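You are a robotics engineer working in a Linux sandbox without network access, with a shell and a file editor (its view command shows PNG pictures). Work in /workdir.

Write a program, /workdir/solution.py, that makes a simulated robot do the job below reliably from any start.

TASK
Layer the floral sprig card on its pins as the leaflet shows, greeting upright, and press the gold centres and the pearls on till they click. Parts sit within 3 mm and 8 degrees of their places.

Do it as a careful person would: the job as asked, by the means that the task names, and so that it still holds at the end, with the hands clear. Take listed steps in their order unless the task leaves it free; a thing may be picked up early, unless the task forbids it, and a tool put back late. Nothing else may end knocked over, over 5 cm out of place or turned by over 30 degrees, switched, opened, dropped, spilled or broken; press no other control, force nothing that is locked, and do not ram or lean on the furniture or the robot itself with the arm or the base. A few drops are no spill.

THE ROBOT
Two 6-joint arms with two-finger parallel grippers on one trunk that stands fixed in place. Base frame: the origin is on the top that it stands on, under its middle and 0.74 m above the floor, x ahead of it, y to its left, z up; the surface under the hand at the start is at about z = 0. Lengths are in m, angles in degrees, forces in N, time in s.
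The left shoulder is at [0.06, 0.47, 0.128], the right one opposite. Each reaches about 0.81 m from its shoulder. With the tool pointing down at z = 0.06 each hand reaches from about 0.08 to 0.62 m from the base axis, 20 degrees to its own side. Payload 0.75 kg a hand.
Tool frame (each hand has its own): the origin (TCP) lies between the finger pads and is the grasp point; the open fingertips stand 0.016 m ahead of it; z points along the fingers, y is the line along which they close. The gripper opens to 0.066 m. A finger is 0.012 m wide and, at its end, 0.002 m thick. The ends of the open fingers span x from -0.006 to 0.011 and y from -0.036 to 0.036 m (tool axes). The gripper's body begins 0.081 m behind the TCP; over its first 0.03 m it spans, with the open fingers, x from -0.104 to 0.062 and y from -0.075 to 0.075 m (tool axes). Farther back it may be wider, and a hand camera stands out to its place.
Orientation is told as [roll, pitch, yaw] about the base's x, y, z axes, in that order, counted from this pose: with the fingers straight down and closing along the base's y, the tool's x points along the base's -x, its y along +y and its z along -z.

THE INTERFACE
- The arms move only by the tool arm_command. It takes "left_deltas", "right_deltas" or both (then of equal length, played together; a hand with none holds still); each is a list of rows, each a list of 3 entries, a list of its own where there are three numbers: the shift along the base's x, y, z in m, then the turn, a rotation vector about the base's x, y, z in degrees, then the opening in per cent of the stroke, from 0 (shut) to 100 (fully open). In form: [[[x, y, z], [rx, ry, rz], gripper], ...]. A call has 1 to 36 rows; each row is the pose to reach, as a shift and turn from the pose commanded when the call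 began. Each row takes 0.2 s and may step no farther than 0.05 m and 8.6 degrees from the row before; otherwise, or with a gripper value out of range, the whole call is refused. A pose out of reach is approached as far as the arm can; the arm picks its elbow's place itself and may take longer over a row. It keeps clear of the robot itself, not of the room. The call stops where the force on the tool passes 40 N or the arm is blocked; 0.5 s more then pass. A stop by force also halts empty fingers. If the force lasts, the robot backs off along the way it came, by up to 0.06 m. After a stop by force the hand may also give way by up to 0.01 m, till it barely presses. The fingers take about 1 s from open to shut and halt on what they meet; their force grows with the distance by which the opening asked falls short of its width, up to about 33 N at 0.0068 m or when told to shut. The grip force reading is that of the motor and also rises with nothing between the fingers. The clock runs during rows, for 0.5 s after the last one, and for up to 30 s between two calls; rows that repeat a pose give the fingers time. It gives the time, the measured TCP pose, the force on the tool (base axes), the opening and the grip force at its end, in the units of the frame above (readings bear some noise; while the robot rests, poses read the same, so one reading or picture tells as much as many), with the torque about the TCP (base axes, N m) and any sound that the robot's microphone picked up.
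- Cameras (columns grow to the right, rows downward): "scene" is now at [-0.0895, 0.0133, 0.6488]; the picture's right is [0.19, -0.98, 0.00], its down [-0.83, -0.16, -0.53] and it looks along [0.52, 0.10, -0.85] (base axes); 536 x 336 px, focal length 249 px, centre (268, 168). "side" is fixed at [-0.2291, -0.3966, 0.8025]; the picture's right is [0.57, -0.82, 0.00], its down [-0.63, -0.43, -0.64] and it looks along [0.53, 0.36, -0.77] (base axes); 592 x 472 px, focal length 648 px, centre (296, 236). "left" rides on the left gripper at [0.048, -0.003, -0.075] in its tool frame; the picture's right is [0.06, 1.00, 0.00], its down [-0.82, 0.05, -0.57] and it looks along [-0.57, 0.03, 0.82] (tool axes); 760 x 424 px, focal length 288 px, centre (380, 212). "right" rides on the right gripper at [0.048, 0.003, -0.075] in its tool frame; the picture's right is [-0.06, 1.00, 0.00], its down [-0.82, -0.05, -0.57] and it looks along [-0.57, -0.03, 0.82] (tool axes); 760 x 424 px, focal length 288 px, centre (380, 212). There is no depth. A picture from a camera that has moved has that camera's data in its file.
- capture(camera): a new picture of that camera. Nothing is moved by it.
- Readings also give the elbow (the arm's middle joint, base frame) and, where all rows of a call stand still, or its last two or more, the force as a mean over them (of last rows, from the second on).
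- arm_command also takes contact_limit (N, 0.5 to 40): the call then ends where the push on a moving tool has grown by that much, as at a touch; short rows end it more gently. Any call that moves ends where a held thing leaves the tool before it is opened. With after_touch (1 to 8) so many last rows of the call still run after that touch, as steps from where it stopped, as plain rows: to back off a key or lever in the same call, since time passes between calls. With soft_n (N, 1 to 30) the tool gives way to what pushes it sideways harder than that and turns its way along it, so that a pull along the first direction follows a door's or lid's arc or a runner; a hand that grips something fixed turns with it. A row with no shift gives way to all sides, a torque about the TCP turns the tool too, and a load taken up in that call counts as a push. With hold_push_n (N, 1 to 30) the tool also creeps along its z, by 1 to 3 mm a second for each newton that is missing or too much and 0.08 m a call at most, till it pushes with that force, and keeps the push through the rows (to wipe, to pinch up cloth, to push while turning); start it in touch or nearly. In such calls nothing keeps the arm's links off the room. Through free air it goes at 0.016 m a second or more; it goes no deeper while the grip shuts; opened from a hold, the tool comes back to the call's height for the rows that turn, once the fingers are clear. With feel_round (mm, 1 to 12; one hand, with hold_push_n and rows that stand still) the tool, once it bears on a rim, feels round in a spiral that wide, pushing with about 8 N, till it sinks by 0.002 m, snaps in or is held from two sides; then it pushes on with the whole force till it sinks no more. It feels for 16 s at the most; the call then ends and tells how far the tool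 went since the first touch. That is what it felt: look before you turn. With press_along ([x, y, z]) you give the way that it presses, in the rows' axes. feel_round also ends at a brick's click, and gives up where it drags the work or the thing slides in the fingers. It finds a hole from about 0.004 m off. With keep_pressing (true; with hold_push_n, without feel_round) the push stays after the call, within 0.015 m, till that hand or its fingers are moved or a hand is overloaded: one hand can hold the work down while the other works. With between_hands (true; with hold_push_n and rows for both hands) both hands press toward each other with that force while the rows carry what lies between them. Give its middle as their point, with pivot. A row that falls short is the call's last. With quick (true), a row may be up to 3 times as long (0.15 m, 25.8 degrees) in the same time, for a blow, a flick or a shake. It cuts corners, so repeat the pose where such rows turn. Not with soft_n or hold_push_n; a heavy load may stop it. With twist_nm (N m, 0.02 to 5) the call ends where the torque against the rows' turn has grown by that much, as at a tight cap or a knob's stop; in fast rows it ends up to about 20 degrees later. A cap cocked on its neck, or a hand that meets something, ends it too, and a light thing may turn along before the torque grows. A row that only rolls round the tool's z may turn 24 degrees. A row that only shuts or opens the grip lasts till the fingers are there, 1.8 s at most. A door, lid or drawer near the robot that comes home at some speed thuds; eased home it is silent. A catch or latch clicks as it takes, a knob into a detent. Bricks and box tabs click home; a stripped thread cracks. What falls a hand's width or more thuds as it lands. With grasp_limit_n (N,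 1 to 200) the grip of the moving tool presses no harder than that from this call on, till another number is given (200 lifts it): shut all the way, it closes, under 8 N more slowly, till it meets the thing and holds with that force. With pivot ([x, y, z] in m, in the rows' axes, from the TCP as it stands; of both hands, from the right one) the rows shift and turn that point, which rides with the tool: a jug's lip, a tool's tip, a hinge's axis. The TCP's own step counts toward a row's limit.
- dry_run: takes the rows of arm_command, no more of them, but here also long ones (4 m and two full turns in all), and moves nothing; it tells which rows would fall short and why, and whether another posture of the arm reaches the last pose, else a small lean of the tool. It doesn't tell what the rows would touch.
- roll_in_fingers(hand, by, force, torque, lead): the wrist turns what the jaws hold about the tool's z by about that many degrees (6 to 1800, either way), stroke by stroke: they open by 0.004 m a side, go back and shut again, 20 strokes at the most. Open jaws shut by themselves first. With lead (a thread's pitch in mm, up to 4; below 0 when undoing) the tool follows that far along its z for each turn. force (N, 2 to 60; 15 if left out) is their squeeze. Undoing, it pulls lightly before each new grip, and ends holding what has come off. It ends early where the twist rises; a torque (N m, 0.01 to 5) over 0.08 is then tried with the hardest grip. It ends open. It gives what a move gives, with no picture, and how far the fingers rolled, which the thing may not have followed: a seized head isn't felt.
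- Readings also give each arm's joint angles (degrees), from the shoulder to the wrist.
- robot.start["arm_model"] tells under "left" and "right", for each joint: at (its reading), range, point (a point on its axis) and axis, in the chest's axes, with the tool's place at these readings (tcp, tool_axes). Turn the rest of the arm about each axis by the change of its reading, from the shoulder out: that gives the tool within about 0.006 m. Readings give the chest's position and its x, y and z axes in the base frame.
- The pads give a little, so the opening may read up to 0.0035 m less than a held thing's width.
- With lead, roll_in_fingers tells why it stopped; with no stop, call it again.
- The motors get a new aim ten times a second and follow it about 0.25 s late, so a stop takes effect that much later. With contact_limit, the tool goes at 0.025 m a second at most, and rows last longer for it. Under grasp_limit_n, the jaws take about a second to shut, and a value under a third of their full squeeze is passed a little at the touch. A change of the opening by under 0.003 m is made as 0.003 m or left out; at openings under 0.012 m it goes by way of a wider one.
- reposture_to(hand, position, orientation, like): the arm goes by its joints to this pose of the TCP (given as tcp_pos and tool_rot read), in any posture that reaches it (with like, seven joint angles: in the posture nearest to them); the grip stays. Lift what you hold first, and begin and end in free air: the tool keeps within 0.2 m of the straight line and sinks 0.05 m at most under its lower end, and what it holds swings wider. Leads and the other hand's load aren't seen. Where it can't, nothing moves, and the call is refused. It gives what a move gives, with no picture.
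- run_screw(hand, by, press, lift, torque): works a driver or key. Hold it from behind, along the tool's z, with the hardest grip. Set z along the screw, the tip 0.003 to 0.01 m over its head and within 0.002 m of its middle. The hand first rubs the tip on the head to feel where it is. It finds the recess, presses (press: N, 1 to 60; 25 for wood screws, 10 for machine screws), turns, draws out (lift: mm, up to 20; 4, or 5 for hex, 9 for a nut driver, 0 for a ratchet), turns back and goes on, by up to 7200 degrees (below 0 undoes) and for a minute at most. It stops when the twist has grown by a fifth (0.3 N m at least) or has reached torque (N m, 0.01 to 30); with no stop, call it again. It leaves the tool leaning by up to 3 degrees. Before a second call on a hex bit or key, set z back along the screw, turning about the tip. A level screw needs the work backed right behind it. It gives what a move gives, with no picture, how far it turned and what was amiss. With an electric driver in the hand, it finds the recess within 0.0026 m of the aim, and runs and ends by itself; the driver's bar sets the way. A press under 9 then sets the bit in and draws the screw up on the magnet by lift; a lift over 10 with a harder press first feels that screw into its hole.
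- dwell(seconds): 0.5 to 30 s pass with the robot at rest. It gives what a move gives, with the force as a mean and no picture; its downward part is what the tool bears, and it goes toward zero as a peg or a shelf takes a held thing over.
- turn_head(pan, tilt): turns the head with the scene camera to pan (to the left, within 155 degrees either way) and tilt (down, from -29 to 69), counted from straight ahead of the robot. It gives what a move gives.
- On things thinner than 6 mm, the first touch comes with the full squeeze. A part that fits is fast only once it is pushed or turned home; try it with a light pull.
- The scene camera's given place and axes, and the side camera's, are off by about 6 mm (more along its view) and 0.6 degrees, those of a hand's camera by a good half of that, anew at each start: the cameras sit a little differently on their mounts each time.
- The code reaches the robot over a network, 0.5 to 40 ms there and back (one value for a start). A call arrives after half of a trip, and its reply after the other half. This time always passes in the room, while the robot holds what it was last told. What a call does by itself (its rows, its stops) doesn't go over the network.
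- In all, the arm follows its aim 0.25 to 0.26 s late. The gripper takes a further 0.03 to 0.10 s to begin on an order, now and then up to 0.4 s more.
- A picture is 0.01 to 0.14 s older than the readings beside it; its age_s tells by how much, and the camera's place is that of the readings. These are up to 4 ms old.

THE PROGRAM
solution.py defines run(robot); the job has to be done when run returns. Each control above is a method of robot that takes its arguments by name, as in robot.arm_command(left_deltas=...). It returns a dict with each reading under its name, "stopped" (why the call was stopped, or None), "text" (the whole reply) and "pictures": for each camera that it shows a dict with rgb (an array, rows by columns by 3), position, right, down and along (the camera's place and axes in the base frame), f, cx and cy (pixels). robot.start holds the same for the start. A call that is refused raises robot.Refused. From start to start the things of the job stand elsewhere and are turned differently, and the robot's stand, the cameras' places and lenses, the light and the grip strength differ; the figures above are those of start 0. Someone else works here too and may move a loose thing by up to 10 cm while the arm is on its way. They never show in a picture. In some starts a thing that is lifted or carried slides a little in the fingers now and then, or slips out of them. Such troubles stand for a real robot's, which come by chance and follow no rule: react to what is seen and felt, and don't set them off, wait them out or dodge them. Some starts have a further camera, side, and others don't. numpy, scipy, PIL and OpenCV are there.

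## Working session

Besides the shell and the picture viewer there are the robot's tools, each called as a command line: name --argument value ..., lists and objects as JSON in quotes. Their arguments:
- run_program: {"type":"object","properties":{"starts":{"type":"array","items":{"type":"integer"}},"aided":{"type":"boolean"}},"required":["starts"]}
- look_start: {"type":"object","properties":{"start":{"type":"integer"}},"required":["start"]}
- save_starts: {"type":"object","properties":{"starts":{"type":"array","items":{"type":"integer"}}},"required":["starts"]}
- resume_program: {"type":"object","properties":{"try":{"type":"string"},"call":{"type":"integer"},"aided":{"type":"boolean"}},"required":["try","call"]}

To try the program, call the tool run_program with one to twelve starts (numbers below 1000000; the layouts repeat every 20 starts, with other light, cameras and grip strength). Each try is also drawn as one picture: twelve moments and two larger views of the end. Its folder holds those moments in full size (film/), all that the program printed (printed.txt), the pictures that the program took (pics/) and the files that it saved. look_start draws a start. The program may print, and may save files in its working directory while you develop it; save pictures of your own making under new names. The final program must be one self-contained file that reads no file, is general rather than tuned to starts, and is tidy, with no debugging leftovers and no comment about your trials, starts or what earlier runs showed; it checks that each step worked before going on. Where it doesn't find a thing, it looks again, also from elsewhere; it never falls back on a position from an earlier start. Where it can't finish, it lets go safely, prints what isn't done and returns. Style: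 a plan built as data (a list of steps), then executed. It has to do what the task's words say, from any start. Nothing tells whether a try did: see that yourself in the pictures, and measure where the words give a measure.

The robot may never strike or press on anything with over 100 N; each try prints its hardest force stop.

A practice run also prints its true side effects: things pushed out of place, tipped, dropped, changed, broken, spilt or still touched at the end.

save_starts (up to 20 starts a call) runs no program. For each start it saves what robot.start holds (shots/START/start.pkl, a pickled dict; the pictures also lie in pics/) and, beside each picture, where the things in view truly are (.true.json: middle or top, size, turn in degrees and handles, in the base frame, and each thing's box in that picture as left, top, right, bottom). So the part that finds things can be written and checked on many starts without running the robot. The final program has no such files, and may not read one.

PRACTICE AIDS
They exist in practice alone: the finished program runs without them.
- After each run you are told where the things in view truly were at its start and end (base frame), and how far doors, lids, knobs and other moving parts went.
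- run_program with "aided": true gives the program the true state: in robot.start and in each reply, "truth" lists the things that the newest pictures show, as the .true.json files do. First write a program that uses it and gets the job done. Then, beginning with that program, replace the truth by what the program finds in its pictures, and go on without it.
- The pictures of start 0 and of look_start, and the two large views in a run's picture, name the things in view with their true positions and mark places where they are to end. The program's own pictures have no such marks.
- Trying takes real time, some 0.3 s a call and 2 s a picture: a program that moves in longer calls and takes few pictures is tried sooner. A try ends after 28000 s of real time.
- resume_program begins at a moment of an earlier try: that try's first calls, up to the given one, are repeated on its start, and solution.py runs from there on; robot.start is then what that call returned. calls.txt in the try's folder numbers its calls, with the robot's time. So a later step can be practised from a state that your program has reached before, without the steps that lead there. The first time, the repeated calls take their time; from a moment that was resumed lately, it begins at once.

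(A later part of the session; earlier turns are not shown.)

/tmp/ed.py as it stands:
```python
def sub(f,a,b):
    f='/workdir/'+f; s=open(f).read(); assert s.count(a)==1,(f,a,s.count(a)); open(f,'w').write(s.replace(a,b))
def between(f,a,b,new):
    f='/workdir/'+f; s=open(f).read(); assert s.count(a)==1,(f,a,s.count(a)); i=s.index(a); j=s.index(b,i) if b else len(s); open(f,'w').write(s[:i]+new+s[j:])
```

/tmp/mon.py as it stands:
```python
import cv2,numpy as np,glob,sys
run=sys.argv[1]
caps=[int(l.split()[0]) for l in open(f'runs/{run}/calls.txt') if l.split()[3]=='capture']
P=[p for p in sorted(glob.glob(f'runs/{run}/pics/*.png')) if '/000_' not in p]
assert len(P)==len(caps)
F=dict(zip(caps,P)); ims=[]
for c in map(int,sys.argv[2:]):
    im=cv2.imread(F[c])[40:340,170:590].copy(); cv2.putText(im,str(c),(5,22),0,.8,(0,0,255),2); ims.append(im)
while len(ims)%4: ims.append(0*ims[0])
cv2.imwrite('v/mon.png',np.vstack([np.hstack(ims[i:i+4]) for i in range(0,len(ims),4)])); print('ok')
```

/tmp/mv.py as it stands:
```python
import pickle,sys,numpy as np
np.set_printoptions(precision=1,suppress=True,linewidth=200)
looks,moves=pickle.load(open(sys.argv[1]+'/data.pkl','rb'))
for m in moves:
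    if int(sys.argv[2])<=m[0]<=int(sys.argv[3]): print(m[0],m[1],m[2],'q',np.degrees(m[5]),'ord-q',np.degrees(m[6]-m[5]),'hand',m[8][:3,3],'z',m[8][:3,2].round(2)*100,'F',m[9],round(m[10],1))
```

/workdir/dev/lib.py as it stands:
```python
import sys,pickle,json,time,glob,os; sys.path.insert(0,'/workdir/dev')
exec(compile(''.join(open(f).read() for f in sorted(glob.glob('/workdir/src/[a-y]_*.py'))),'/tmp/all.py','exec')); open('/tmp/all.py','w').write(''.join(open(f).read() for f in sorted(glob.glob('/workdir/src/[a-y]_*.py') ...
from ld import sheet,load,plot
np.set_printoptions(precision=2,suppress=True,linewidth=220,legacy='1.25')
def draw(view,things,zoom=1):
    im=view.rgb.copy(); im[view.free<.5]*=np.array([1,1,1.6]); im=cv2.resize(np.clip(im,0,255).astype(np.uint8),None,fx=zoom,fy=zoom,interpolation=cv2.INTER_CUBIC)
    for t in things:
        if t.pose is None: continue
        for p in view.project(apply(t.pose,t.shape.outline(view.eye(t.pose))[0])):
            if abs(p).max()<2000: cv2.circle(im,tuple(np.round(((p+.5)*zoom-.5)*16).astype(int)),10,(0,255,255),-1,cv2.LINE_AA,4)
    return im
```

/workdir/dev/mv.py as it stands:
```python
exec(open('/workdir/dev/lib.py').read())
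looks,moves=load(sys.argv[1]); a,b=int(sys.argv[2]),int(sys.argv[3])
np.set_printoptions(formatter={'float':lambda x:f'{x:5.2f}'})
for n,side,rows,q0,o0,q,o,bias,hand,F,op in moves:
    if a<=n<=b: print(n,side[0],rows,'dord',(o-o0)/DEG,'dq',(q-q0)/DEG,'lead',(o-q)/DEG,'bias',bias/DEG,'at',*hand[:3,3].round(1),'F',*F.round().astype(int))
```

run_program --starts '[400,401,402,403,404,405,406,407,408,409,410,411]' --aided true

```text
start 400: the program ran to its end; ended at 686 s after 553 calls; force stops 0; side effects: none; picture: runs/065_start400/film.png
truly, at the start (base frame, m): inked panel middle [0.198, 0.22, 0.024], turned -90.0 degrees; sprig stem middle [0.325, 0.223, 0.023], turned -90.0 degrees; leaf pair middle [0.343, -0.305, 0.022], turned -90.0 degrees; large pink blossom middle [0.255, -0.227, 0.026], turned -90.0 degrees; small pink blossom middle [0.167, -0.156, 0.025], turned -90.0 degrees; leaf pair middle [0.255, -0.305, 0.022], turned -90.0 degrees; large orange blossom middle [0.167, -0.227, 0.026], turned -90.0 degrees; small orange blossom middle [0.343, -0.156, 0.025], turned -90.0 degrees; leaf pair middle [0.167, -0.305, 0.022], turned -90.0 degrees; large yellow blossom middle [0.343, -0.227, 0.026], turned -90.0 degrees; small yellow blossom middle [0.255, -0.156, 0.025], turned -90.0 degrees; greeting banner middle [0.366, -0.01, 0.025], turned -90.0 degrees; gold flower centre middle [0.355, -0.097, 0.016], turned 70.0 degrees; gold flower centre middle [0.387, -0.114, 0.016], turned -179.0 degrees; gold flower centre middle [0.31, -0.01, 0.016], turned -90.0 degrees; white pearl middle [0.38, 0.124, 0.015], turned 123.0 degrees
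truly, at the end (base frame, m): inked panel middle [0.207, -0.01, 0.015], turned -90.0 degrees; sprig stem middle [0.208, -0.009, 0.018], turned -90.0 degrees; leaf pair middle [0.212, 0.032, 0.02], turned -164.0 degrees; large pink blossom middle [0.213, 0.032, 0.026], turned -90.0 degrees; small pink blossom middle [0.212, 0.032, 0.029], turned -124.0 degrees; leaf pair middle [0.228, -0.012, 0.02], turned 171.0 degrees; large orange blossom middle [0.228, -0.013, 0.026], turned -74.0 degrees; small orange blossom middle [0.229, -0.013, 0.029], turned -42.0 degrees; leaf pair middle [0.216, -0.057, 0.02], turned -23.0 degrees; large yellow blossom middle [0.216, -0.057, 0.026], turned -55.0 degrees; small yellow blossom middle [0.215, -0.057, 0.029], turned -89.0 degrees; greeting banner middle [0.365, -0.01, 0.025], turned -90.0 degrees; gold flower centre middle [0.354, -0.097, 0.016], turned 70.0 degrees; gold flower centre middle [0.386, -0.114, 0.016], turned -179.0 degrees; gold flower centre middle [0.309, -0.01, 0.016], turned -90.0 degrees; white pearl middle [0.38, 0.124, 0.015], turned 123.0 degrees
staging:  the fingers missed it, or tipped it
staging:  the fingers missed it, or tipped it
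review of leaves (pink pin): it is not where it was
after {'lep': -2.0, 'leo': -1.0, 'ley': 2.4, 'lap': 0.0, 'lao': -2.0, 'lay': -1.0, 'smp': 2.0, 'smo': -6.0, 'smy': 1.0}
calls 553 pics 144 real 1291 cpu 28

start 401: the program ran to its end; ended at 688 s after 570 calls; force stops 0; side effects: none; picture: runs/065_start401/film.png
truly, at the start (base frame, m): inked panel middle [0.198, 0.22, 0.024], turned -90.0 degrees; sprig stem middle [0.325, 0.223, 0.023], turned -90.0 degrees; leaf pair middle [0.343, -0.305, 0.022], turned -90.0 degrees; large pink blossom middle [0.255, -0.227, 0.026], turned -90.0 degrees; small pink blossom middle [0.167, -0.156, 0.025], turned -90.0 degrees; leaf pair middle [0.255, -0.305, 0.022], turned -90.0 degrees; large orange blossom middle [0.167, -0.227, 0.026], turned -90.0 degrees; small orange blossom middle [0.343, -0.156, 0.025], turned -90.0 degrees; leaf pair middle [0.167, -0.305, 0.022], turned -90.0 degrees; large yellow blossom middle [0.343, -0.227, 0.026], turned -90.0 degrees; small yellow blossom middle [0.255, -0.156, 0.025], turned -90.0 degrees; greeting banner middle [0.366, -0.01, 0.025], turned -90.0 degrees; gold flower centre middle [0.385, 0.162, 0.016], turned 162.0 degrees; gold flower centre middle [0.31, 0.04, 0.016], turned -90.0 degrees; gold flower centre middle [0.31, -0.01, 0.016], turned -90.0 degrees; white pearl middle [0.31, -0.06, 0.015], turned -90.0 degrees
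truly, at the end (base frame, m): inked panel middle [0.207, -0.011, 0.015], turned -90.0 degrees; sprig stem middle [0.208, -0.009, 0.018], turned -90.0 degrees; leaf pair middle [0.212, 0.033, 0.02], turned -164.0 degrees; large pink blossom middle [0.214, 0.032, 0.026], turned -19.0 degrees; small pink blossom middle [0.213, 0.031, 0.029], turned -51.0 degrees; leaf pair middle [0.228, -0.013, 0.02], turned 174.0 degrees; large orange blossom middle [0.228, -0.014, 0.026], turned -71.0 degrees; small orange blossom middle [0.228, -0.013, 0.029], turned -111.0 degrees; leaf pair middle [0.216, -0.057, 0.02], turned -32.0 degrees; large yellow blossom middle [0.215, -0.057, 0.026], turned -54.0 degrees; small yellow blossom middle [0.215, -0.057, 0.029], turned -91.0 degrees; greeting banner middle [0.365, -0.01, 0.025], turned -90.0 degrees; gold flower centre middle [0.385, 0.162, 0.016], turned 161.0 degrees; gold flower centre middle [0.31, 0.04, 0.016], turned -90.0 degrees; gold flower centre middle [0.309, -0.01, 0.016], turned -90.0 degrees; white pearl middle [0.336, -0.119, 0.015], turned -91.0 degrees
after {'lep': -2.0, 'leo': 2.0, 'ley': -6.6, 'lap': -1.0, 'lao': 1.0, 'lay': 0.0, 'smp': 3.0, 'smo': -3.0, 'smy': -1.0}
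calls 570 pics 144 real 1385 cpu 30

start 402: the program ran to its end; ended at 911 s after 728 calls; force stops 0; side effects: none; picture: runs/065_start402/film.png
truly, at the start (base frame, m): inked panel middle [0.248, 0.27, 0.024], turned -90.0 degrees; sprig stem middle [0.375, 0.273, 0.023], turned -90.0 degrees; leaf pair middle [0.393, -0.255, 0.022], turned -90.0 degrees; large pink blossom middle [0.305, -0.177, 0.026], turned -90.0 degrees; small pink blossom middle [0.217, -0.106, 0.025], turned -90.0 degrees; leaf pair middle [0.305, -0.255, 0.022], turned -90.0 degrees; large orange blossom middle [0.217, -0.177, 0.026], turned -90.0 degrees; small orange blossom middle [0.393, -0.106, 0.025], turned -90.0 degrees; leaf pair middle [0.217, -0.255, 0.022], turned -90.0 degrees; large yellow blossom middle [0.393, -0.177, 0.026], turned -90.0 degrees; small yellow blossom middle [0.305, -0.106, 0.025], turned -90.0 degrees; greeting banner middle [0.416, 0.04, 0.025], turned -90.0 degrees; gold flower centre middle [0.428, 0.217, 0.016], turned 35.0 degrees; gold flower centre middle [0.428, 0.182, 0.016], turned -104.0 degrees; gold flower centre middle [0.36, 0.04, 0.016], turned -90.0 degrees; white pearl middle [0.435, -0.185, 0.015], turned 33.0 degrees
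truly, at the end (base frame, m): inked panel middle [0.258, 0.04, 0.015], turned -90.0 degrees; sprig stem middle [0.259, 0.04, 0.018], turned -90.0 degrees; leaf pair middle [0.264, 0.083, 0.02], turned 25.0 degrees; large pink blossom middle [0.264, 0.081, 0.026], turned -90.0 degrees; small pink blossom middle [0.264, 0.082, 0.029], turned -55.0 degrees; leaf pair middle [0.28, 0.037, 0.02], turned -5.0 degrees; large orange blossom middle [0.279, 0.038, 0.026], turned 139.0 degrees; small orange blossom middle [0.28, 0.037, 0.029], turned -35.0 degrees; leaf pair middle [0.267, -0.007, 0.02], turned 160.0 degrees; large yellow blossom middle [0.267, -0.008, 0.026], turned -53.0 degrees; small yellow blossom middle [0.266, -0.008, 0.029], turned -86.0 degrees; greeting banner middle [0.416, 0.04, 0.025], turned -90.0 degrees; gold flower centre middle [0.428, 0.217, 0.016], turned 35.0 degrees; gold flower centre middle [0.428, 0.182, 0.016], turned -104.0 degrees; gold flower centre middle [0.36, 0.04, 0.016], turned -90.0 degrees; white pearl middle [0.435, -0.185, 0.015], turned 33.0 degrees
review of leaves (pink pin): it is not where it was
review of leaves (pink pin): it is not where it was
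review of leaves (pink pin): it is not where it was
review of leaves (pink pin): it stays askew
review of small orange (orange pin): the fingers missed it, or tipped 
review of leaves (yellow pin): the right arm was stopped: stopped in r
review of leaves (yellow pin): the right arm was stopped: stopped in r
after {'lep': 7.0, 'leo': 3.0, 'ley': 5.4, 'lap': 0.0, 'lao': -5.0, 'lay': 1.0, 'smp': -1.0, 'smo': 1.0, 'smy': 4.0}
calls 728 pics 172 real 1941 cpu 42

start 403: the program ran to its end; ended at 712 s after 583 calls; force stops 0; side effects: none; picture: runs/065_start403/film.png
truly, at the start (base frame, m): inked panel middle [0.198, 0.22, 0.024], turned -90.0 degrees; sprig stem middle [0.325, 0.223, 0.023], turned -90.0 degrees; leaf pair middle [0.343, -0.305, 0.022], turned -90.0 degrees; large pink blossom middle [0.255, -0.227, 0.026], turned -90.0 degrees; small pink blossom middle [0.167, -0.156, 0.025], turned -90.0 degrees; leaf pair middle [0.255, -0.305, 0.022], turned -90.0 degrees; large orange blossom middle [0.167, -0.227, 0.026], turned -90.0 degrees; small orange blossom middle [0.343, -0.156, 0.025], turned -90.0 degrees; leaf pair middle [0.167, -0.305, 0.022], turned -90.0 degrees; large yellow blossom middle [0.343, -0.227, 0.026], turned -90.0 degrees; small yellow blossom middle [0.255, -0.156, 0.025], turned -90.0 degrees; greeting banner middle [0.366, -0.01, 0.025], turned -90.0 degrees; gold flower centre middle [0.31, 0.09, 0.016], turned -90.0 degrees; gold flower centre middle [0.367, 0.114, 0.016], turned 158.0 degrees; gold flower centre middle [0.364, -0.09, 0.016], turned 161.0 degrees; white pearl middle [0.384, -0.061, 0.015], turned 115.0 degrees
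truly, at the end (base frame, m): inked panel middle [0.207, -0.011, 0.015], turned -90.0 degrees; sprig stem middle [0.208, -0.009, 0.018], turned -90.0 degrees; leaf pair middle [0.212, 0.032, 0.02], turned -162.0 degrees; large pink blossom middle [0.213, 0.032, 0.026], turned -91.0 degrees; small pink blossom middle [0.213, 0.032, 0.029], turned -57.0 degrees; leaf pair middle [0.228, -0.012, 0.02], turned 174.0 degrees; large orange blossom middle [0.228, -0.014, 0.026], turned -144.0 degrees; small orange blossom middle [0.228, -0.014, 0.029], turned -115.0 degrees; leaf pair middle [0.215, -0.057, 0.02], turned -24.0 degrees; large yellow blossom middle [0.216, -0.057, 0.026], turned -55.0 degrees; small yellow blossom middle [0.216, -0.057, 0.029], turned -89.0 degrees; greeting banner middle [0.366, -0.01, 0.025], turned -90.0 degrees; gold flower centre middle [0.31, 0.09, 0.016], turned -90.0 degrees; gold flower centre middle [0.367, 0.114, 0.016], turned 158.0 degrees; gold flower centre middle [0.364, -0.09, 0.016], turned 161.0 degrees; white pearl middle [0.384, -0.061, 0.015], turned 115.0 degrees
large orange (orange pin): it missed its pins
after {'lep': 0.0, 'leo': 2.0, 'ley': 1.4, 'lap': -1.0, 'lao': 0.0, 'lay': -1.0, 'smp': -3.0, 'smo': -7.0, 'smy': 1.0}
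calls 583 pics 148 real 1504 cpu 30

start 404: the program ran to its end; ended at 782 s after 620 calls; force stops 0; side effects: none; picture: runs/065_start404/film.png
truly, at the start (base frame, m): inked panel middle [0.248, 0.27, 0.024], turned -90.0 degrees; sprig stem middle [0.375, 0.273, 0.023], turned -90.0 degrees; leaf pair middle [0.393, -0.255, 0.022], turned -90.0 degrees; large pink blossom middle [0.305, -0.177, 0.026], turned -90.0 degrees; small pink blossom middle [0.217, -0.106, 0.025], turned -90.0 degrees; leaf pair middle [0.305, -0.255, 0.022], turned -90.0 degrees; large orange blossom middle [0.217, -0.177, 0.026], turned -90.0 degrees; small orange blossom middle [0.393, -0.106, 0.025], turned -90.0 degrees; leaf pair middle [0.217, -0.255, 0.022], turned -90.0 degrees; large yellow blossom middle [0.393, -0.177, 0.026], turned -90.0 degrees; small yellow blossom middle [0.305, -0.106, 0.025], turned -90.0 degrees; greeting banner middle [0.416, 0.04, 0.025], turned -90.0 degrees; gold flower centre middle [0.423, 0.183, 0.016], turned 65.0 degrees; gold flower centre middle [0.438, -0.103, 0.016], turned 100.0 degrees; gold flower centre middle [0.412, 0.15, 0.016], turned -116.0 degrees; white pearl middle [0.357, 0.007, 0.015], turned -170.0 degrees
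truly, at the end (base frame, m): inked panel middle [0.258, 0.04, 0.015], turned -90.0 degrees; sprig stem middle [0.259, 0.041, 0.017], turned -90.0 degrees; leaf pair middle [0.263, 0.083, 0.02], turned 18.0 degrees; large pink blossom middle [0.264, 0.082, 0.026], turned -86.0 degrees; small pink blossom middle [0.264, 0.083, 0.029], turned -56.0 degrees; leaf pair middle [0.28, 0.038, 0.02], turned -11.0 degrees; large orange blossom middle [0.278, 0.038, 0.026], turned -141.0 degrees; small orange blossom middle [0.279, 0.038, 0.029], turned -104.0 degrees; leaf pair middle [0.266, -0.005, 0.02], turned 158.0 degrees; large yellow blossom middle [0.267, -0.006, 0.026], turned -48.0 degrees; small yellow blossom middle [0.266, -0.006, 0.029], turned -90.0 degrees; greeting banner middle [0.416, 0.04, 0.025], turned -90.0 degrees; gold flower centre middle [0.423, 0.183, 0.016], turned 65.0 degrees; gold flower centre middle [0.438, -0.103, 0.016], turned 100.0 degrees; gold flower centre middle [0.412, 0.15, 0.016], turned -116.0 degrees; white pearl middle [0.357, 0.007, 0.015], turned -170.0 degrees
after {'lep': 0.0, 'leo': -3.0, 'ley': 3.4, 'lap': 4.0, 'lao': 3.0, 'lay': 6.0, 'smp': -2.0, 'smo': 4.0, 'smy': 0.0}
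calls 620 pics 153 real 1695 cpu 33

start 405: the program ran to its end; ended at 704 s after 555 calls; force stops 0; side effects: none; picture: runs/065_start405/film.png
truly, at the start (base frame, m): inked panel middle [0.298, 0.22, 0.024], turned -90.0 degrees; sprig stem middle [0.425, 0.223, 0.023], turned -90.0 degrees; leaf pair middle [0.443, -0.305, 0.022], turned -90.0 degrees; large pink blossom middle [0.355, -0.227, 0.026], turned -90.0 degrees; small pink blossom middle [0.267, -0.156, 0.025], turned -90.0 degrees; leaf pair middle [0.355, -0.305, 0.022], turned -90.0 degrees; large orange blossom middle [0.267, -0.227, 0.026], turned -90.0 degrees; small orange blossom middle [0.443, -0.156, 0.025], turned -90.0 degrees; leaf pair middle [0.267, -0.305, 0.022], turned -90.0 degrees; large yellow blossom middle [0.443, -0.227, 0.026], turned -90.0 degrees; small yellow blossom middle [0.355, -0.156, 0.025], turned -90.0 degrees; greeting banner middle [0.466, -0.01, 0.025], turned -90.0 degrees; gold flower centre middle [0.476, 0.102, 0.016], turned 167.0 degrees; gold flower centre middle [0.41, 0.04, 0.016], turned -90.0 degrees; gold flower centre middle [0.41, -0.01, 0.016], turned -90.0 degrees; white pearl middle [0.471, -0.108, 0.015], turned 172.0 degrees
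truly, at the end (base frame, m): inked panel middle [0.308, -0.011, 0.015], turned -90.0 degrees; sprig stem middle [0.309, -0.01, 0.018], turned -90.0 degrees; leaf pair middle [0.313, 0.033, 0.02], turned -160.0 degrees; large pink blossom middle [0.313, 0.032, 0.026], turned -89.0 degrees; small pink blossom middle [0.314, 0.032, 0.029], turned -53.0 degrees; leaf pair middle [0.329, -0.011, 0.02], turned 170.0 degrees; large orange blossom middle [0.329, -0.011, 0.026], turned 142.0 degrees; small orange blossom middle [0.329, -0.013, 0.029], turned -111.0 degrees; leaf pair middle [0.317, -0.056, 0.02], turned 149.0 degrees; large yellow blossom middle [0.317, -0.057, 0.026], turned -54.0 degrees; small yellow blossom middle [0.316, -0.057, 0.029], turned -88.0 degrees; greeting banner middle [0.466, -0.01, 0.025], turned -90.0 degrees; gold flower centre middle [0.476, 0.102, 0.016], turned 167.0 degrees; gold flower centre middle [0.41, 0.04, 0.016], turned -90.0 degrees; gold flower centre middle [0.41, -0.01, 0.016], turned -90.0 degrees; white pearl middle [0.471, -0.108, 0.015], turned 172.0 degrees
staging:  the right arm was stopped: stopped in row 2 (right hand): th
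staging:  the right arm was stopped: stopped in row 2 (right hand): th
after {'lep': 2.0, 'leo': -2.0, 'ley': -5.6, 'lap': 1.0, 'lao': -2.0, 'lay': 0.0, 'smp': 1.0, 'smo': -3.0, 'smy': 2.0}
calls 555 pics 142 real 1343 cpu 32

start 406: the program ran to its end; ended at 901 s after 743 calls; force stops 0; side effects: none; picture: runs/065_start406/film.png
truly, at the start (base frame, m): inked panel middle [0.198, 0.22, 0.024], turned -90.0 degrees; sprig stem middle [0.325, 0.223, 0.023], turned -90.0 degrees; leaf pair middle [0.343, -0.305, 0.022], turned -90.0 degrees; large pink blossom middle [0.255, -0.227, 0.026], turned -90.0 degrees; small pink blossom middle [0.167, -0.156, 0.025], turned -90.0 degrees; leaf pair middle [0.255, -0.305, 0.022], turned -90.0 degrees; large orange blossom middle [0.167, -0.227, 0.026], turned -90.0 degrees; small orange blossom middle [0.343, -0.156, 0.025], turned -90.0 degrees; leaf pair middle [0.167, -0.305, 0.022], turned -90.0 degrees; large yellow blossom middle [0.343, -0.227, 0.026], turned -90.0 degrees; small yellow blossom middle [0.255, -0.156, 0.025], turned -90.0 degrees; greeting banner middle [0.366, -0.01, 0.025], turned -90.0 degrees; gold flower centre middle [0.31, 0.09, 0.016], turned -90.0 degrees; gold flower centre middle [0.351, -0.101, 0.016], turned 83.0 degrees; gold flower centre middle [0.385, 0.18, 0.016], turned -133.0 degrees; white pearl middle [0.366, 0.06, 0.015], turned 29.0 degrees
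truly, at the end (base frame, m): inked panel middle [0.207, -0.01, 0.015], turned -90.0 degrees; sprig stem middle [0.208, -0.009, 0.018], turned -89.0 degrees; leaf pair middle [0.212, 0.033, 0.02], turned -139.0 degrees; large pink blossom middle [0.211, 0.033, 0.026], turned -165.0 degrees; small pink blossom middle [0.213, 0.032, 0.029], turned -56.0 degrees; leaf pair middle [0.228, -0.012, 0.02], turned 168.0 degrees; large orange blossom middle [0.229, -0.013, 0.026], turned -71.0 degrees; small orange blossom middle [0.228, -0.013, 0.029], turned -106.0 degrees; leaf pair middle [0.215, -0.056, 0.02], turned -24.0 degrees; large yellow blossom middle [0.216, -0.057, 0.026], turned -48.0 degrees; small yellow blossom middle [0.215, -0.056, 0.029], turned -157.0 degrees; greeting banner middle [0.366, -0.01, 0.025], turned -90.0 degrees; gold flower centre middle [0.31, 0.09, 0.016], turned -90.0 degrees; gold flower centre middle [0.351, -0.101, 0.016], turned 83.0 degrees; gold flower centre middle [0.385, 0.18, 0.016], turned -133.0 degrees; white pearl middle [0.366, 0.06, 0.015], turned 29.0 degrees
leaves (orange pin): it sits askew
large pink (pink pin): it missed its pins
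review of leaves (pink pin): it is not where it was
review of leaves (pink pin): it is not where it was
review of leaves (pink pin): it is not where it was
review of leaves (pink pin): it stays askew
after {'lep': 23.0, 'leo': -4.0, 'ley': 1.4, 'lap': -3.0, 'lao': 1.0, 'lay': 6.0, 'smp': -2.0, 'smo': 2.0, 'smy': 5.0}
calls 743 pics 177 real 1946 cpu 36

start 407: the program ran to its end; ended at 843 s after 703 calls; force stops 0; side effects: none; picture: runs/065_start407/film.png
truly, at the start (base frame, m): inked panel middle [0.248, 0.27, 0.024], turned -90.0 degrees; sprig stem middle [0.375, 0.273, 0.023], turned -90.0 degrees; leaf pair middle [0.393, -0.255, 0.022], turned -90.0 degrees; large pink blossom middle [0.305, -0.177, 0.026], turned -90.0 degrees; small pink blossom middle [0.217, -0.106, 0.025], turned -90.0 degrees; leaf pair middle [0.305, -0.255, 0.022], turned -90.0 degrees; large orange blossom middle [0.217, -0.177, 0.026], turned -90.0 degrees; small orange blossom middle [0.393, -0.106, 0.025], turned -90.0 degrees; leaf pair middle [0.217, -0.255, 0.022], turned -90.0 degrees; large yellow blossom middle [0.393, -0.177, 0.026], turned -90.0 degrees; small yellow blossom middle [0.305, -0.106, 0.025], turned -90.0 degrees; greeting banner middle [0.416, 0.04, 0.025], turned -90.0 degrees; gold flower centre middle [0.426, 0.154, 0.016], turned -171.0 degrees; gold flower centre middle [0.376, 0.005, 0.016], turned 119.0 degrees; gold flower centre middle [0.398, -0.04, 0.016], turned -2.0 degrees; white pearl middle [0.428, -0.089, 0.015], turned 160.0 degrees
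truly, at the end (base frame, m): inked panel middle [0.258, 0.04, 0.015], turned -90.0 degrees; sprig stem middle [0.259, 0.041, 0.018], turned -90.0 degrees; leaf pair middle [0.263, 0.083, 0.02], turned 18.0 degrees; large pink blossom middle [0.263, 0.082, 0.026], turned -89.0 degrees; small pink blossom middle [0.263, 0.083, 0.029], turned -56.0 degrees; leaf pair middle [0.279, 0.038, 0.02], turned -2.0 degrees; large orange blossom middle [0.279, 0.037, 0.026], turned -72.0 degrees; small orange blossom middle [0.279, 0.038, 0.029], turned -109.0 degrees; leaf pair middle [0.265, -0.005, 0.02], turned 150.0 degrees; large yellow blossom middle [0.266, -0.007, 0.026], turned -56.0 degrees; small yellow blossom middle [0.265, -0.006, 0.029], turned -164.0 degrees; greeting banner middle [0.416, 0.04, 0.025], turned -90.0 degrees; gold flower centre middle [0.376, 0.005, 0.016], turned 119.0 degrees; gold flower centre middle [0.398, -0.04, 0.016], turned -2.0 degrees; white pearl middle [0.428, -0.089, 0.015], turned 160.0 degrees; white pearl middle [0.437, -0.123, 0.015], turned 103.0 degrees
review of leaves (orange pin): it is not where it was
review of leaves (orange pin): it is not where it was
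review of leaves (orange pin): it is not where it was
review of leaves (orange pin): it stays askew
review of leaves (yellow pin): the fingers missed it, or tipped it
after {'lep': 0.0, 'leo': 6.0, 'ley': -4.6, 'lap': 1.0, 'lao': 0.0, 'lay': -2.0, 'smp': -2.0, 'smo': -1.0, 'smy': -2.0}
calls 703 pics 169 real 1780 cpu 40

start 408: the program ran to its end; ended at 685 s after 576 calls; force stops 0; side effects: none; picture: runs/065_start408/film.png
truly, at the start (base frame, m): inked panel middle [0.148, 0.22, 0.024], turned -90.0 degrees; sprig stem middle [0.275, 0.223, 0.023], turned -90.0 degrees; leaf pair middle [0.293, -0.305, 0.022], turned -90.0 degrees; large pink blossom middle [0.205, -0.227, 0.026], turned -90.0 degrees; small pink blossom middle [0.117, -0.156, 0.025], turned -90.0 degrees; leaf pair middle [0.205, -0.305, 0.022], turned -90.0 degrees; large orange blossom middle [0.117, -0.227, 0.026], turned -90.0 degrees; small orange blossom middle [0.293, -0.156, 0.025], turned -90.0 degrees; leaf pair middle [0.117, -0.305, 0.022], turned -90.0 degrees; large yellow blossom middle [0.293, -0.227, 0.026], turned -90.0 degrees; small yellow blossom middle [0.205, -0.156, 0.025], turned -90.0 degrees; greeting banner middle [0.316, -0.01, 0.025], turned -90.0 degrees; gold flower centre middle [0.26, 0.09, 0.016], turned -90.0 degrees; gold flower centre middle [0.314, 0.077, 0.016], turned -137.0 degrees; gold flower centre middle [0.326, -0.098, 0.016], turned 10.0 degrees; white pearl middle [0.334, -0.05, 0.015], turned 33.0 degrees
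truly, at the end (base frame, m): inked panel middle [0.158, -0.009, 0.015], turned -90.0 degrees; sprig stem middle [0.159, -0.009, 0.018], turned -90.0 degrees; leaf pair middle [0.163, 0.033, 0.02], turned -163.0 degrees; large pink blossom middle [0.163, 0.032, 0.026], turned -90.0 degrees; small pink blossom middle [0.163, 0.032, 0.029], turned -54.0 degrees; leaf pair middle [0.179, -0.012, 0.02], turned 172.0 degrees; large orange blossom middle [0.18, -0.014, 0.026], turned -70.0 degrees; small orange blossom middle [0.18, -0.013, 0.029], turned -34.0 degrees; leaf pair middle [0.166, -0.056, 0.02], turned -26.0 degrees; large yellow blossom middle [0.167, -0.057, 0.026], turned -54.0 degrees; small yellow blossom middle [0.166, -0.057, 0.029], turned -90.0 degrees; greeting banner middle [0.316, -0.01, 0.025], turned -90.0 degrees; gold flower centre middle [0.209, 0.162, 0.016], turned -95.0 degrees; gold flower centre middle [0.314, 0.077, 0.016], turned -138.0 degrees; gold flower centre middle [0.326, -0.098, 0.016], turned 10.0 degrees; white pearl middle [0.334, -0.05, 0.015], turned 33.0 degrees
after {'lep': -1.0, 'leo': 0.0, 'ley': -0.6, 'lap': 0.0, 'lao': 2.0, 'lay': 0.0, 'smp': 0.0, 'smo': 2.0, 'smy': 0.0}
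calls 576 pics 149 real 1649 cpu 28

start 409: the program ran to its end; ended at 874 s after 713 calls; force stops 0; side effects: none; picture: runs/065_start409/film.png
truly, at the start (base frame, m): inked panel middle [0.148, 0.22, 0.024], turned -90.0 degrees; sprig stem middle [0.275, 0.223, 0.023], turned -90.0 degrees; leaf pair middle [0.293, -0.305, 0.022], turned -90.0 degrees; large pink blossom middle [0.205, -0.227, 0.026], turned -90.0 degrees; small pink blossom middle [0.117, -0.156, 0.025], turned -90.0 degrees; leaf pair middle [0.205, -0.305, 0.022], turned -90.0 degrees; large orange blossom middle [0.117, -0.227, 0.026], turned -90.0 degrees; small orange blossom middle [0.293, -0.156, 0.025], turned -90.0 degrees; leaf pair middle [0.117, -0.305, 0.022], turned -90.0 degrees; large yellow blossom middle [0.293, -0.227, 0.026], turned -90.0 degrees; small yellow blossom middle [0.205, -0.156, 0.025], turned -90.0 degrees; greeting banner middle [0.316, -0.01, 0.025], turned -90.0 degrees; gold flower centre middle [0.318, -0.093, 0.016], turned 10.0 degrees; gold flower centre middle [0.26, 0.04, 0.016], turned -90.0 degrees; gold flower centre middle [0.326, 0.094, 0.016], turned -4.0 degrees; white pearl middle [0.26, -0.06, 0.015], turned -90.0 degrees
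truly, at the end (base frame, m): inked panel middle [0.157, -0.011, 0.015], turned -90.0 degrees; sprig stem middle [0.158, -0.01, 0.018], turned -90.0 degrees; leaf pair middle [0.162, 0.032, 0.02], turned -166.0 degrees; large pink blossom middle [0.162, 0.031, 0.026], turned -90.0 degrees; small pink blossom middle [0.162, 0.031, 0.029], turned -125.0 degrees; leaf pair middle [0.178, -0.013, 0.02], turned 168.0 degrees; large orange blossom middle [0.179, -0.014, 0.026], turned -79.0 degrees; small orange blossom middle [0.178, -0.014, 0.029], turned -112.0 degrees; leaf pair middle [0.166, -0.057, 0.02], turned -28.0 degrees; large yellow blossom middle [0.166, -0.057, 0.026], turned -61.0 degrees; small yellow blossom middle [0.165, -0.057, 0.029], turned -93.0 degrees; greeting banner middle [0.316, -0.01, 0.025], turned -90.0 degrees; gold flower centre middle [0.318, -0.093, 0.016], turned 10.0 degrees; gold flower centre middle [0.26, 0.04, 0.016], turned -90.0 degrees; gold flower centre middle [0.326, 0.094, 0.016], turned -4.0 degrees; white pearl middle [0.279, -0.003, 0.015], turned -88.0 degrees
large orange (orange pin): it is not on its pins
large orange (orange pin): it has to be taken anew
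review of leaves (pink pin): it is not where it was
after {'lep': -4.0, 'leo': -4.0, 'ley': -2.6, 'lap': 0.0, 'lao': -7.0, 'lay': -7.0, 'smp': 1.0, 'smo': -4.0, 'smy': -3.0}
calls 713 pics 179 real 1923 cpu 72

start 410: the program ran to its end; ended at 399 s after 285 calls; force stops 0; side effects: none; picture: runs/065_start410/film.png
truly, at the start (base frame, m): inked panel middle [0.248, 0.22, 0.024], turned -90.0 degrees; sprig stem middle [0.375, 0.223, 0.023], turned -90.0 degrees; leaf pair middle [0.393, -0.305, 0.022], turned -90.0 degrees; large pink blossom middle [0.305, -0.227, 0.026], turned -90.0 degrees; small pink blossom middle [0.217, -0.156, 0.025], turned -90.0 degrees; leaf pair middle [0.305, -0.305, 0.022], turned -90.0 degrees; large orange blossom middle [0.217, -0.227, 0.026], turned -90.0 degrees; small orange blossom middle [0.393, -0.156, 0.025], turned -90.0 degrees; leaf pair middle [0.217, -0.305, 0.022], turned -90.0 degrees; large yellow blossom middle [0.393, -0.227, 0.026], turned -90.0 degrees; small yellow blossom middle [0.305, -0.156, 0.025], turned -90.0 degrees; greeting banner middle [0.416, -0.01, 0.025], turned -90.0 degrees; gold flower centre middle [0.392, -0.11, 0.016], turned 36.0 degrees; gold flower centre middle [0.36, 0.04, 0.016], turned -90.0 degrees; gold flower centre middle [0.353, -0.048, 0.016], turned 127.0 degrees; white pearl middle [0.411, 0.084, 0.015], turned 68.0 degrees
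truly, at the end (base frame, m): inked panel middle [0.257, -0.01, 0.015], turned -90.0 degrees; sprig stem middle [0.258, -0.009, 0.018], turned -90.0 degrees; leaf pair middle [0.262, 0.033, 0.02], turned -163.0 degrees; large pink blossom middle [0.259, 0.018, 0.025], turned -171.0 degrees; small pink blossom middle [0.217, -0.156, 0.025], turned -90.0 degrees; leaf pair middle [0.278, -0.013, 0.02], turned 172.0 degrees; large orange blossom middle [0.217, -0.227, 0.026], turned -90.0 degrees; small orange blossom middle [0.393, -0.156, 0.025], turned -90.0 degrees; leaf pair middle [0.265, -0.056, 0.02], turned 155.0 degrees; large yellow blossom middle [0.393, -0.227, 0.026], turned -90.0 degrees; small yellow blossom middle [0.305, -0.156, 0.025], turned -90.0 degrees; greeting banner middle [0.416, -0.01, 0.025], turned -90.0 degrees; gold flower centre middle [0.392, -0.11, 0.016], turned 36.0 degrees; gold flower centre middle [0.36, 0.04, 0.016], turned -90.0 degrees; gold flower centre middle [0.353, -0.048, 0.016], turned 127.0 degrees; white pearl middle [0.411, 0.084, 0.015], turned 68.0 degrees
large pink (pink pin): it is not on its pins
large pink (pink pin): it would not come up
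large pink (pink pin): the right arm cannot reach [-40.   5.  69.]
large pink (pink pin): the right arm cannot reach [-40.   5.  69.]
large pink (pink pin): the right arm cannot reach [-40.   5.  69.]
large pink (pink pin): the right arm cannot reach [-40.   5.  69.]
large pink (pink pin): the right arm cannot reach [-40.   5.  69.]
large pink (pink pin): the right arm cannot reach [-40.   5.  69.]
large pink (pink pin): the right arm cannot reach [-40.   5.  69.]
large pink (pink pin): the right arm cannot reach [-40.   5.  69.]
large pink (pink pin): the right arm cannot reach [-40.   5.  69.]
large pink (pink pin): the right arm cannot reach [-26.  -4.  59.]
large pink (pink pin): the right arm cannot reach [-22. -18.  55.]
large pink (pink pin): the right arm cannot reach [-40.   5.  69.]
large pink (pink pin): the right arm cannot reach [-26.  -4.  59.]
Traceback (most recent call last):
  File "solution.py", line 2203, in run
    try: main(r)
         ~~~~^^^
  File "solution.py", line 2230, in main
    for s in PLAN[:20]: carry_out(b, replace(s))
                        ~~~~~~~~~^^^^^^^^^^^^^^^
  File "solution.py", line 2163, in carry_out
    checkpoint(b); _carry_out(b, step); t = step.thing
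                   ~~~~~~~~~~^^^^^^^^^
  File "solution.py", line 2052, in carry_out
    raise Trouble(f'{step} failed {attempt + 1} times')
<run_path>.Trouble: large pink (pink pin) failed 15 times

calls 285 pics 71 real 673 cpu 31

start 411: the program ran to its end; ended at 758 s after 618 calls; force stops 0; side effects: none; picture: runs/065_start411/film.png
truly, at the start (base frame, m): inked panel middle [0.198, 0.22, 0.024], turned -90.0 degrees; sprig stem middle [0.325, 0.223, 0.023], turned -90.0 degrees; leaf pair middle [0.343, -0.305, 0.022], turned -90.0 degrees; large pink blossom middle [0.255, -0.227, 0.026], turned -90.0 degrees; small pink blossom middle [0.167, -0.156, 0.025], turned -90.0 degrees; leaf pair middle [0.255, -0.305, 0.022], turned -90.0 degrees; large orange blossom middle [0.167, -0.227, 0.026], turned -90.0 degrees; small orange blossom middle [0.343, -0.156, 0.025], turned -90.0 degrees; leaf pair middle [0.167, -0.305, 0.022], turned -90.0 degrees; large yellow blossom middle [0.343, -0.227, 0.026], turned -90.0 degrees; small yellow blossom middle [0.255, -0.156, 0.025], turned -90.0 degrees; greeting banner middle [0.366, -0.01, 0.025], turned -90.0 degrees; gold flower centre middle [0.375, -0.115, 0.016], turned -25.0 degrees; gold flower centre middle [0.382, 0.123, 0.016], turned 42.0 degrees; gold flower centre middle [0.31, -0.01, 0.016], turned -90.0 degrees; white pearl middle [0.371, 0.055, 0.015], turned 69.0 degrees
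truly, at the end (base frame, m): inked panel middle [0.207, -0.01, 0.015], turned -90.0 degrees; sprig stem middle [0.208, -0.009, 0.018], turned -90.0 degrees; leaf pair middle [0.212, 0.033, 0.02], turned -137.0 degrees; large pink blossom middle [0.212, 0.032, 0.026], turned -91.0 degrees; small pink blossom middle [0.213, 0.034, 0.029], turned 15.0 degrees; leaf pair middle [0.228, -0.011, 0.02], turned 171.0 degrees; large orange blossom middle [0.229, -0.013, 0.026], turned -72.0 degrees; small orange blossom middle [0.228, -0.012, 0.029], turned -107.0 degrees; leaf pair middle [0.215, -0.055, 0.02], turned -27.0 degrees; large yellow blossom middle [0.216, -0.056, 0.026], turned -55.0 degrees; small yellow blossom middle [0.215, -0.056, 0.029], turned -90.0 degrees; greeting banner middle [0.366, -0.01, 0.025], turned -90.0 degrees; gold flower centre middle [0.375, -0.115, 0.016], turned -25.0 degrees; gold flower centre middle [0.382, 0.123, 0.016], turned 42.0 degrees; gold flower centre middle [0.31, -0.01, 0.016], turned -90.0 degrees; white pearl middle [0.371, 0.055, 0.015], turned 69.0 degrees
review of leaves (pink pin): it is not where it was
review of leaves (pink pin): it is not where it was
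review of leaves (pink pin): it is not where it was
review of leaves (pink pin): it stays askew
after {'lep': 25.0, 'leo': -1.0, 'ley': -1.6, 'lap': -1.0, 'lao': 0.0, 'lay': -1.0, 'smp': -3.0, 'smo': 1.0, 'smy': 0.0}
calls 618 pics 157 real 1613 cpu 32
```

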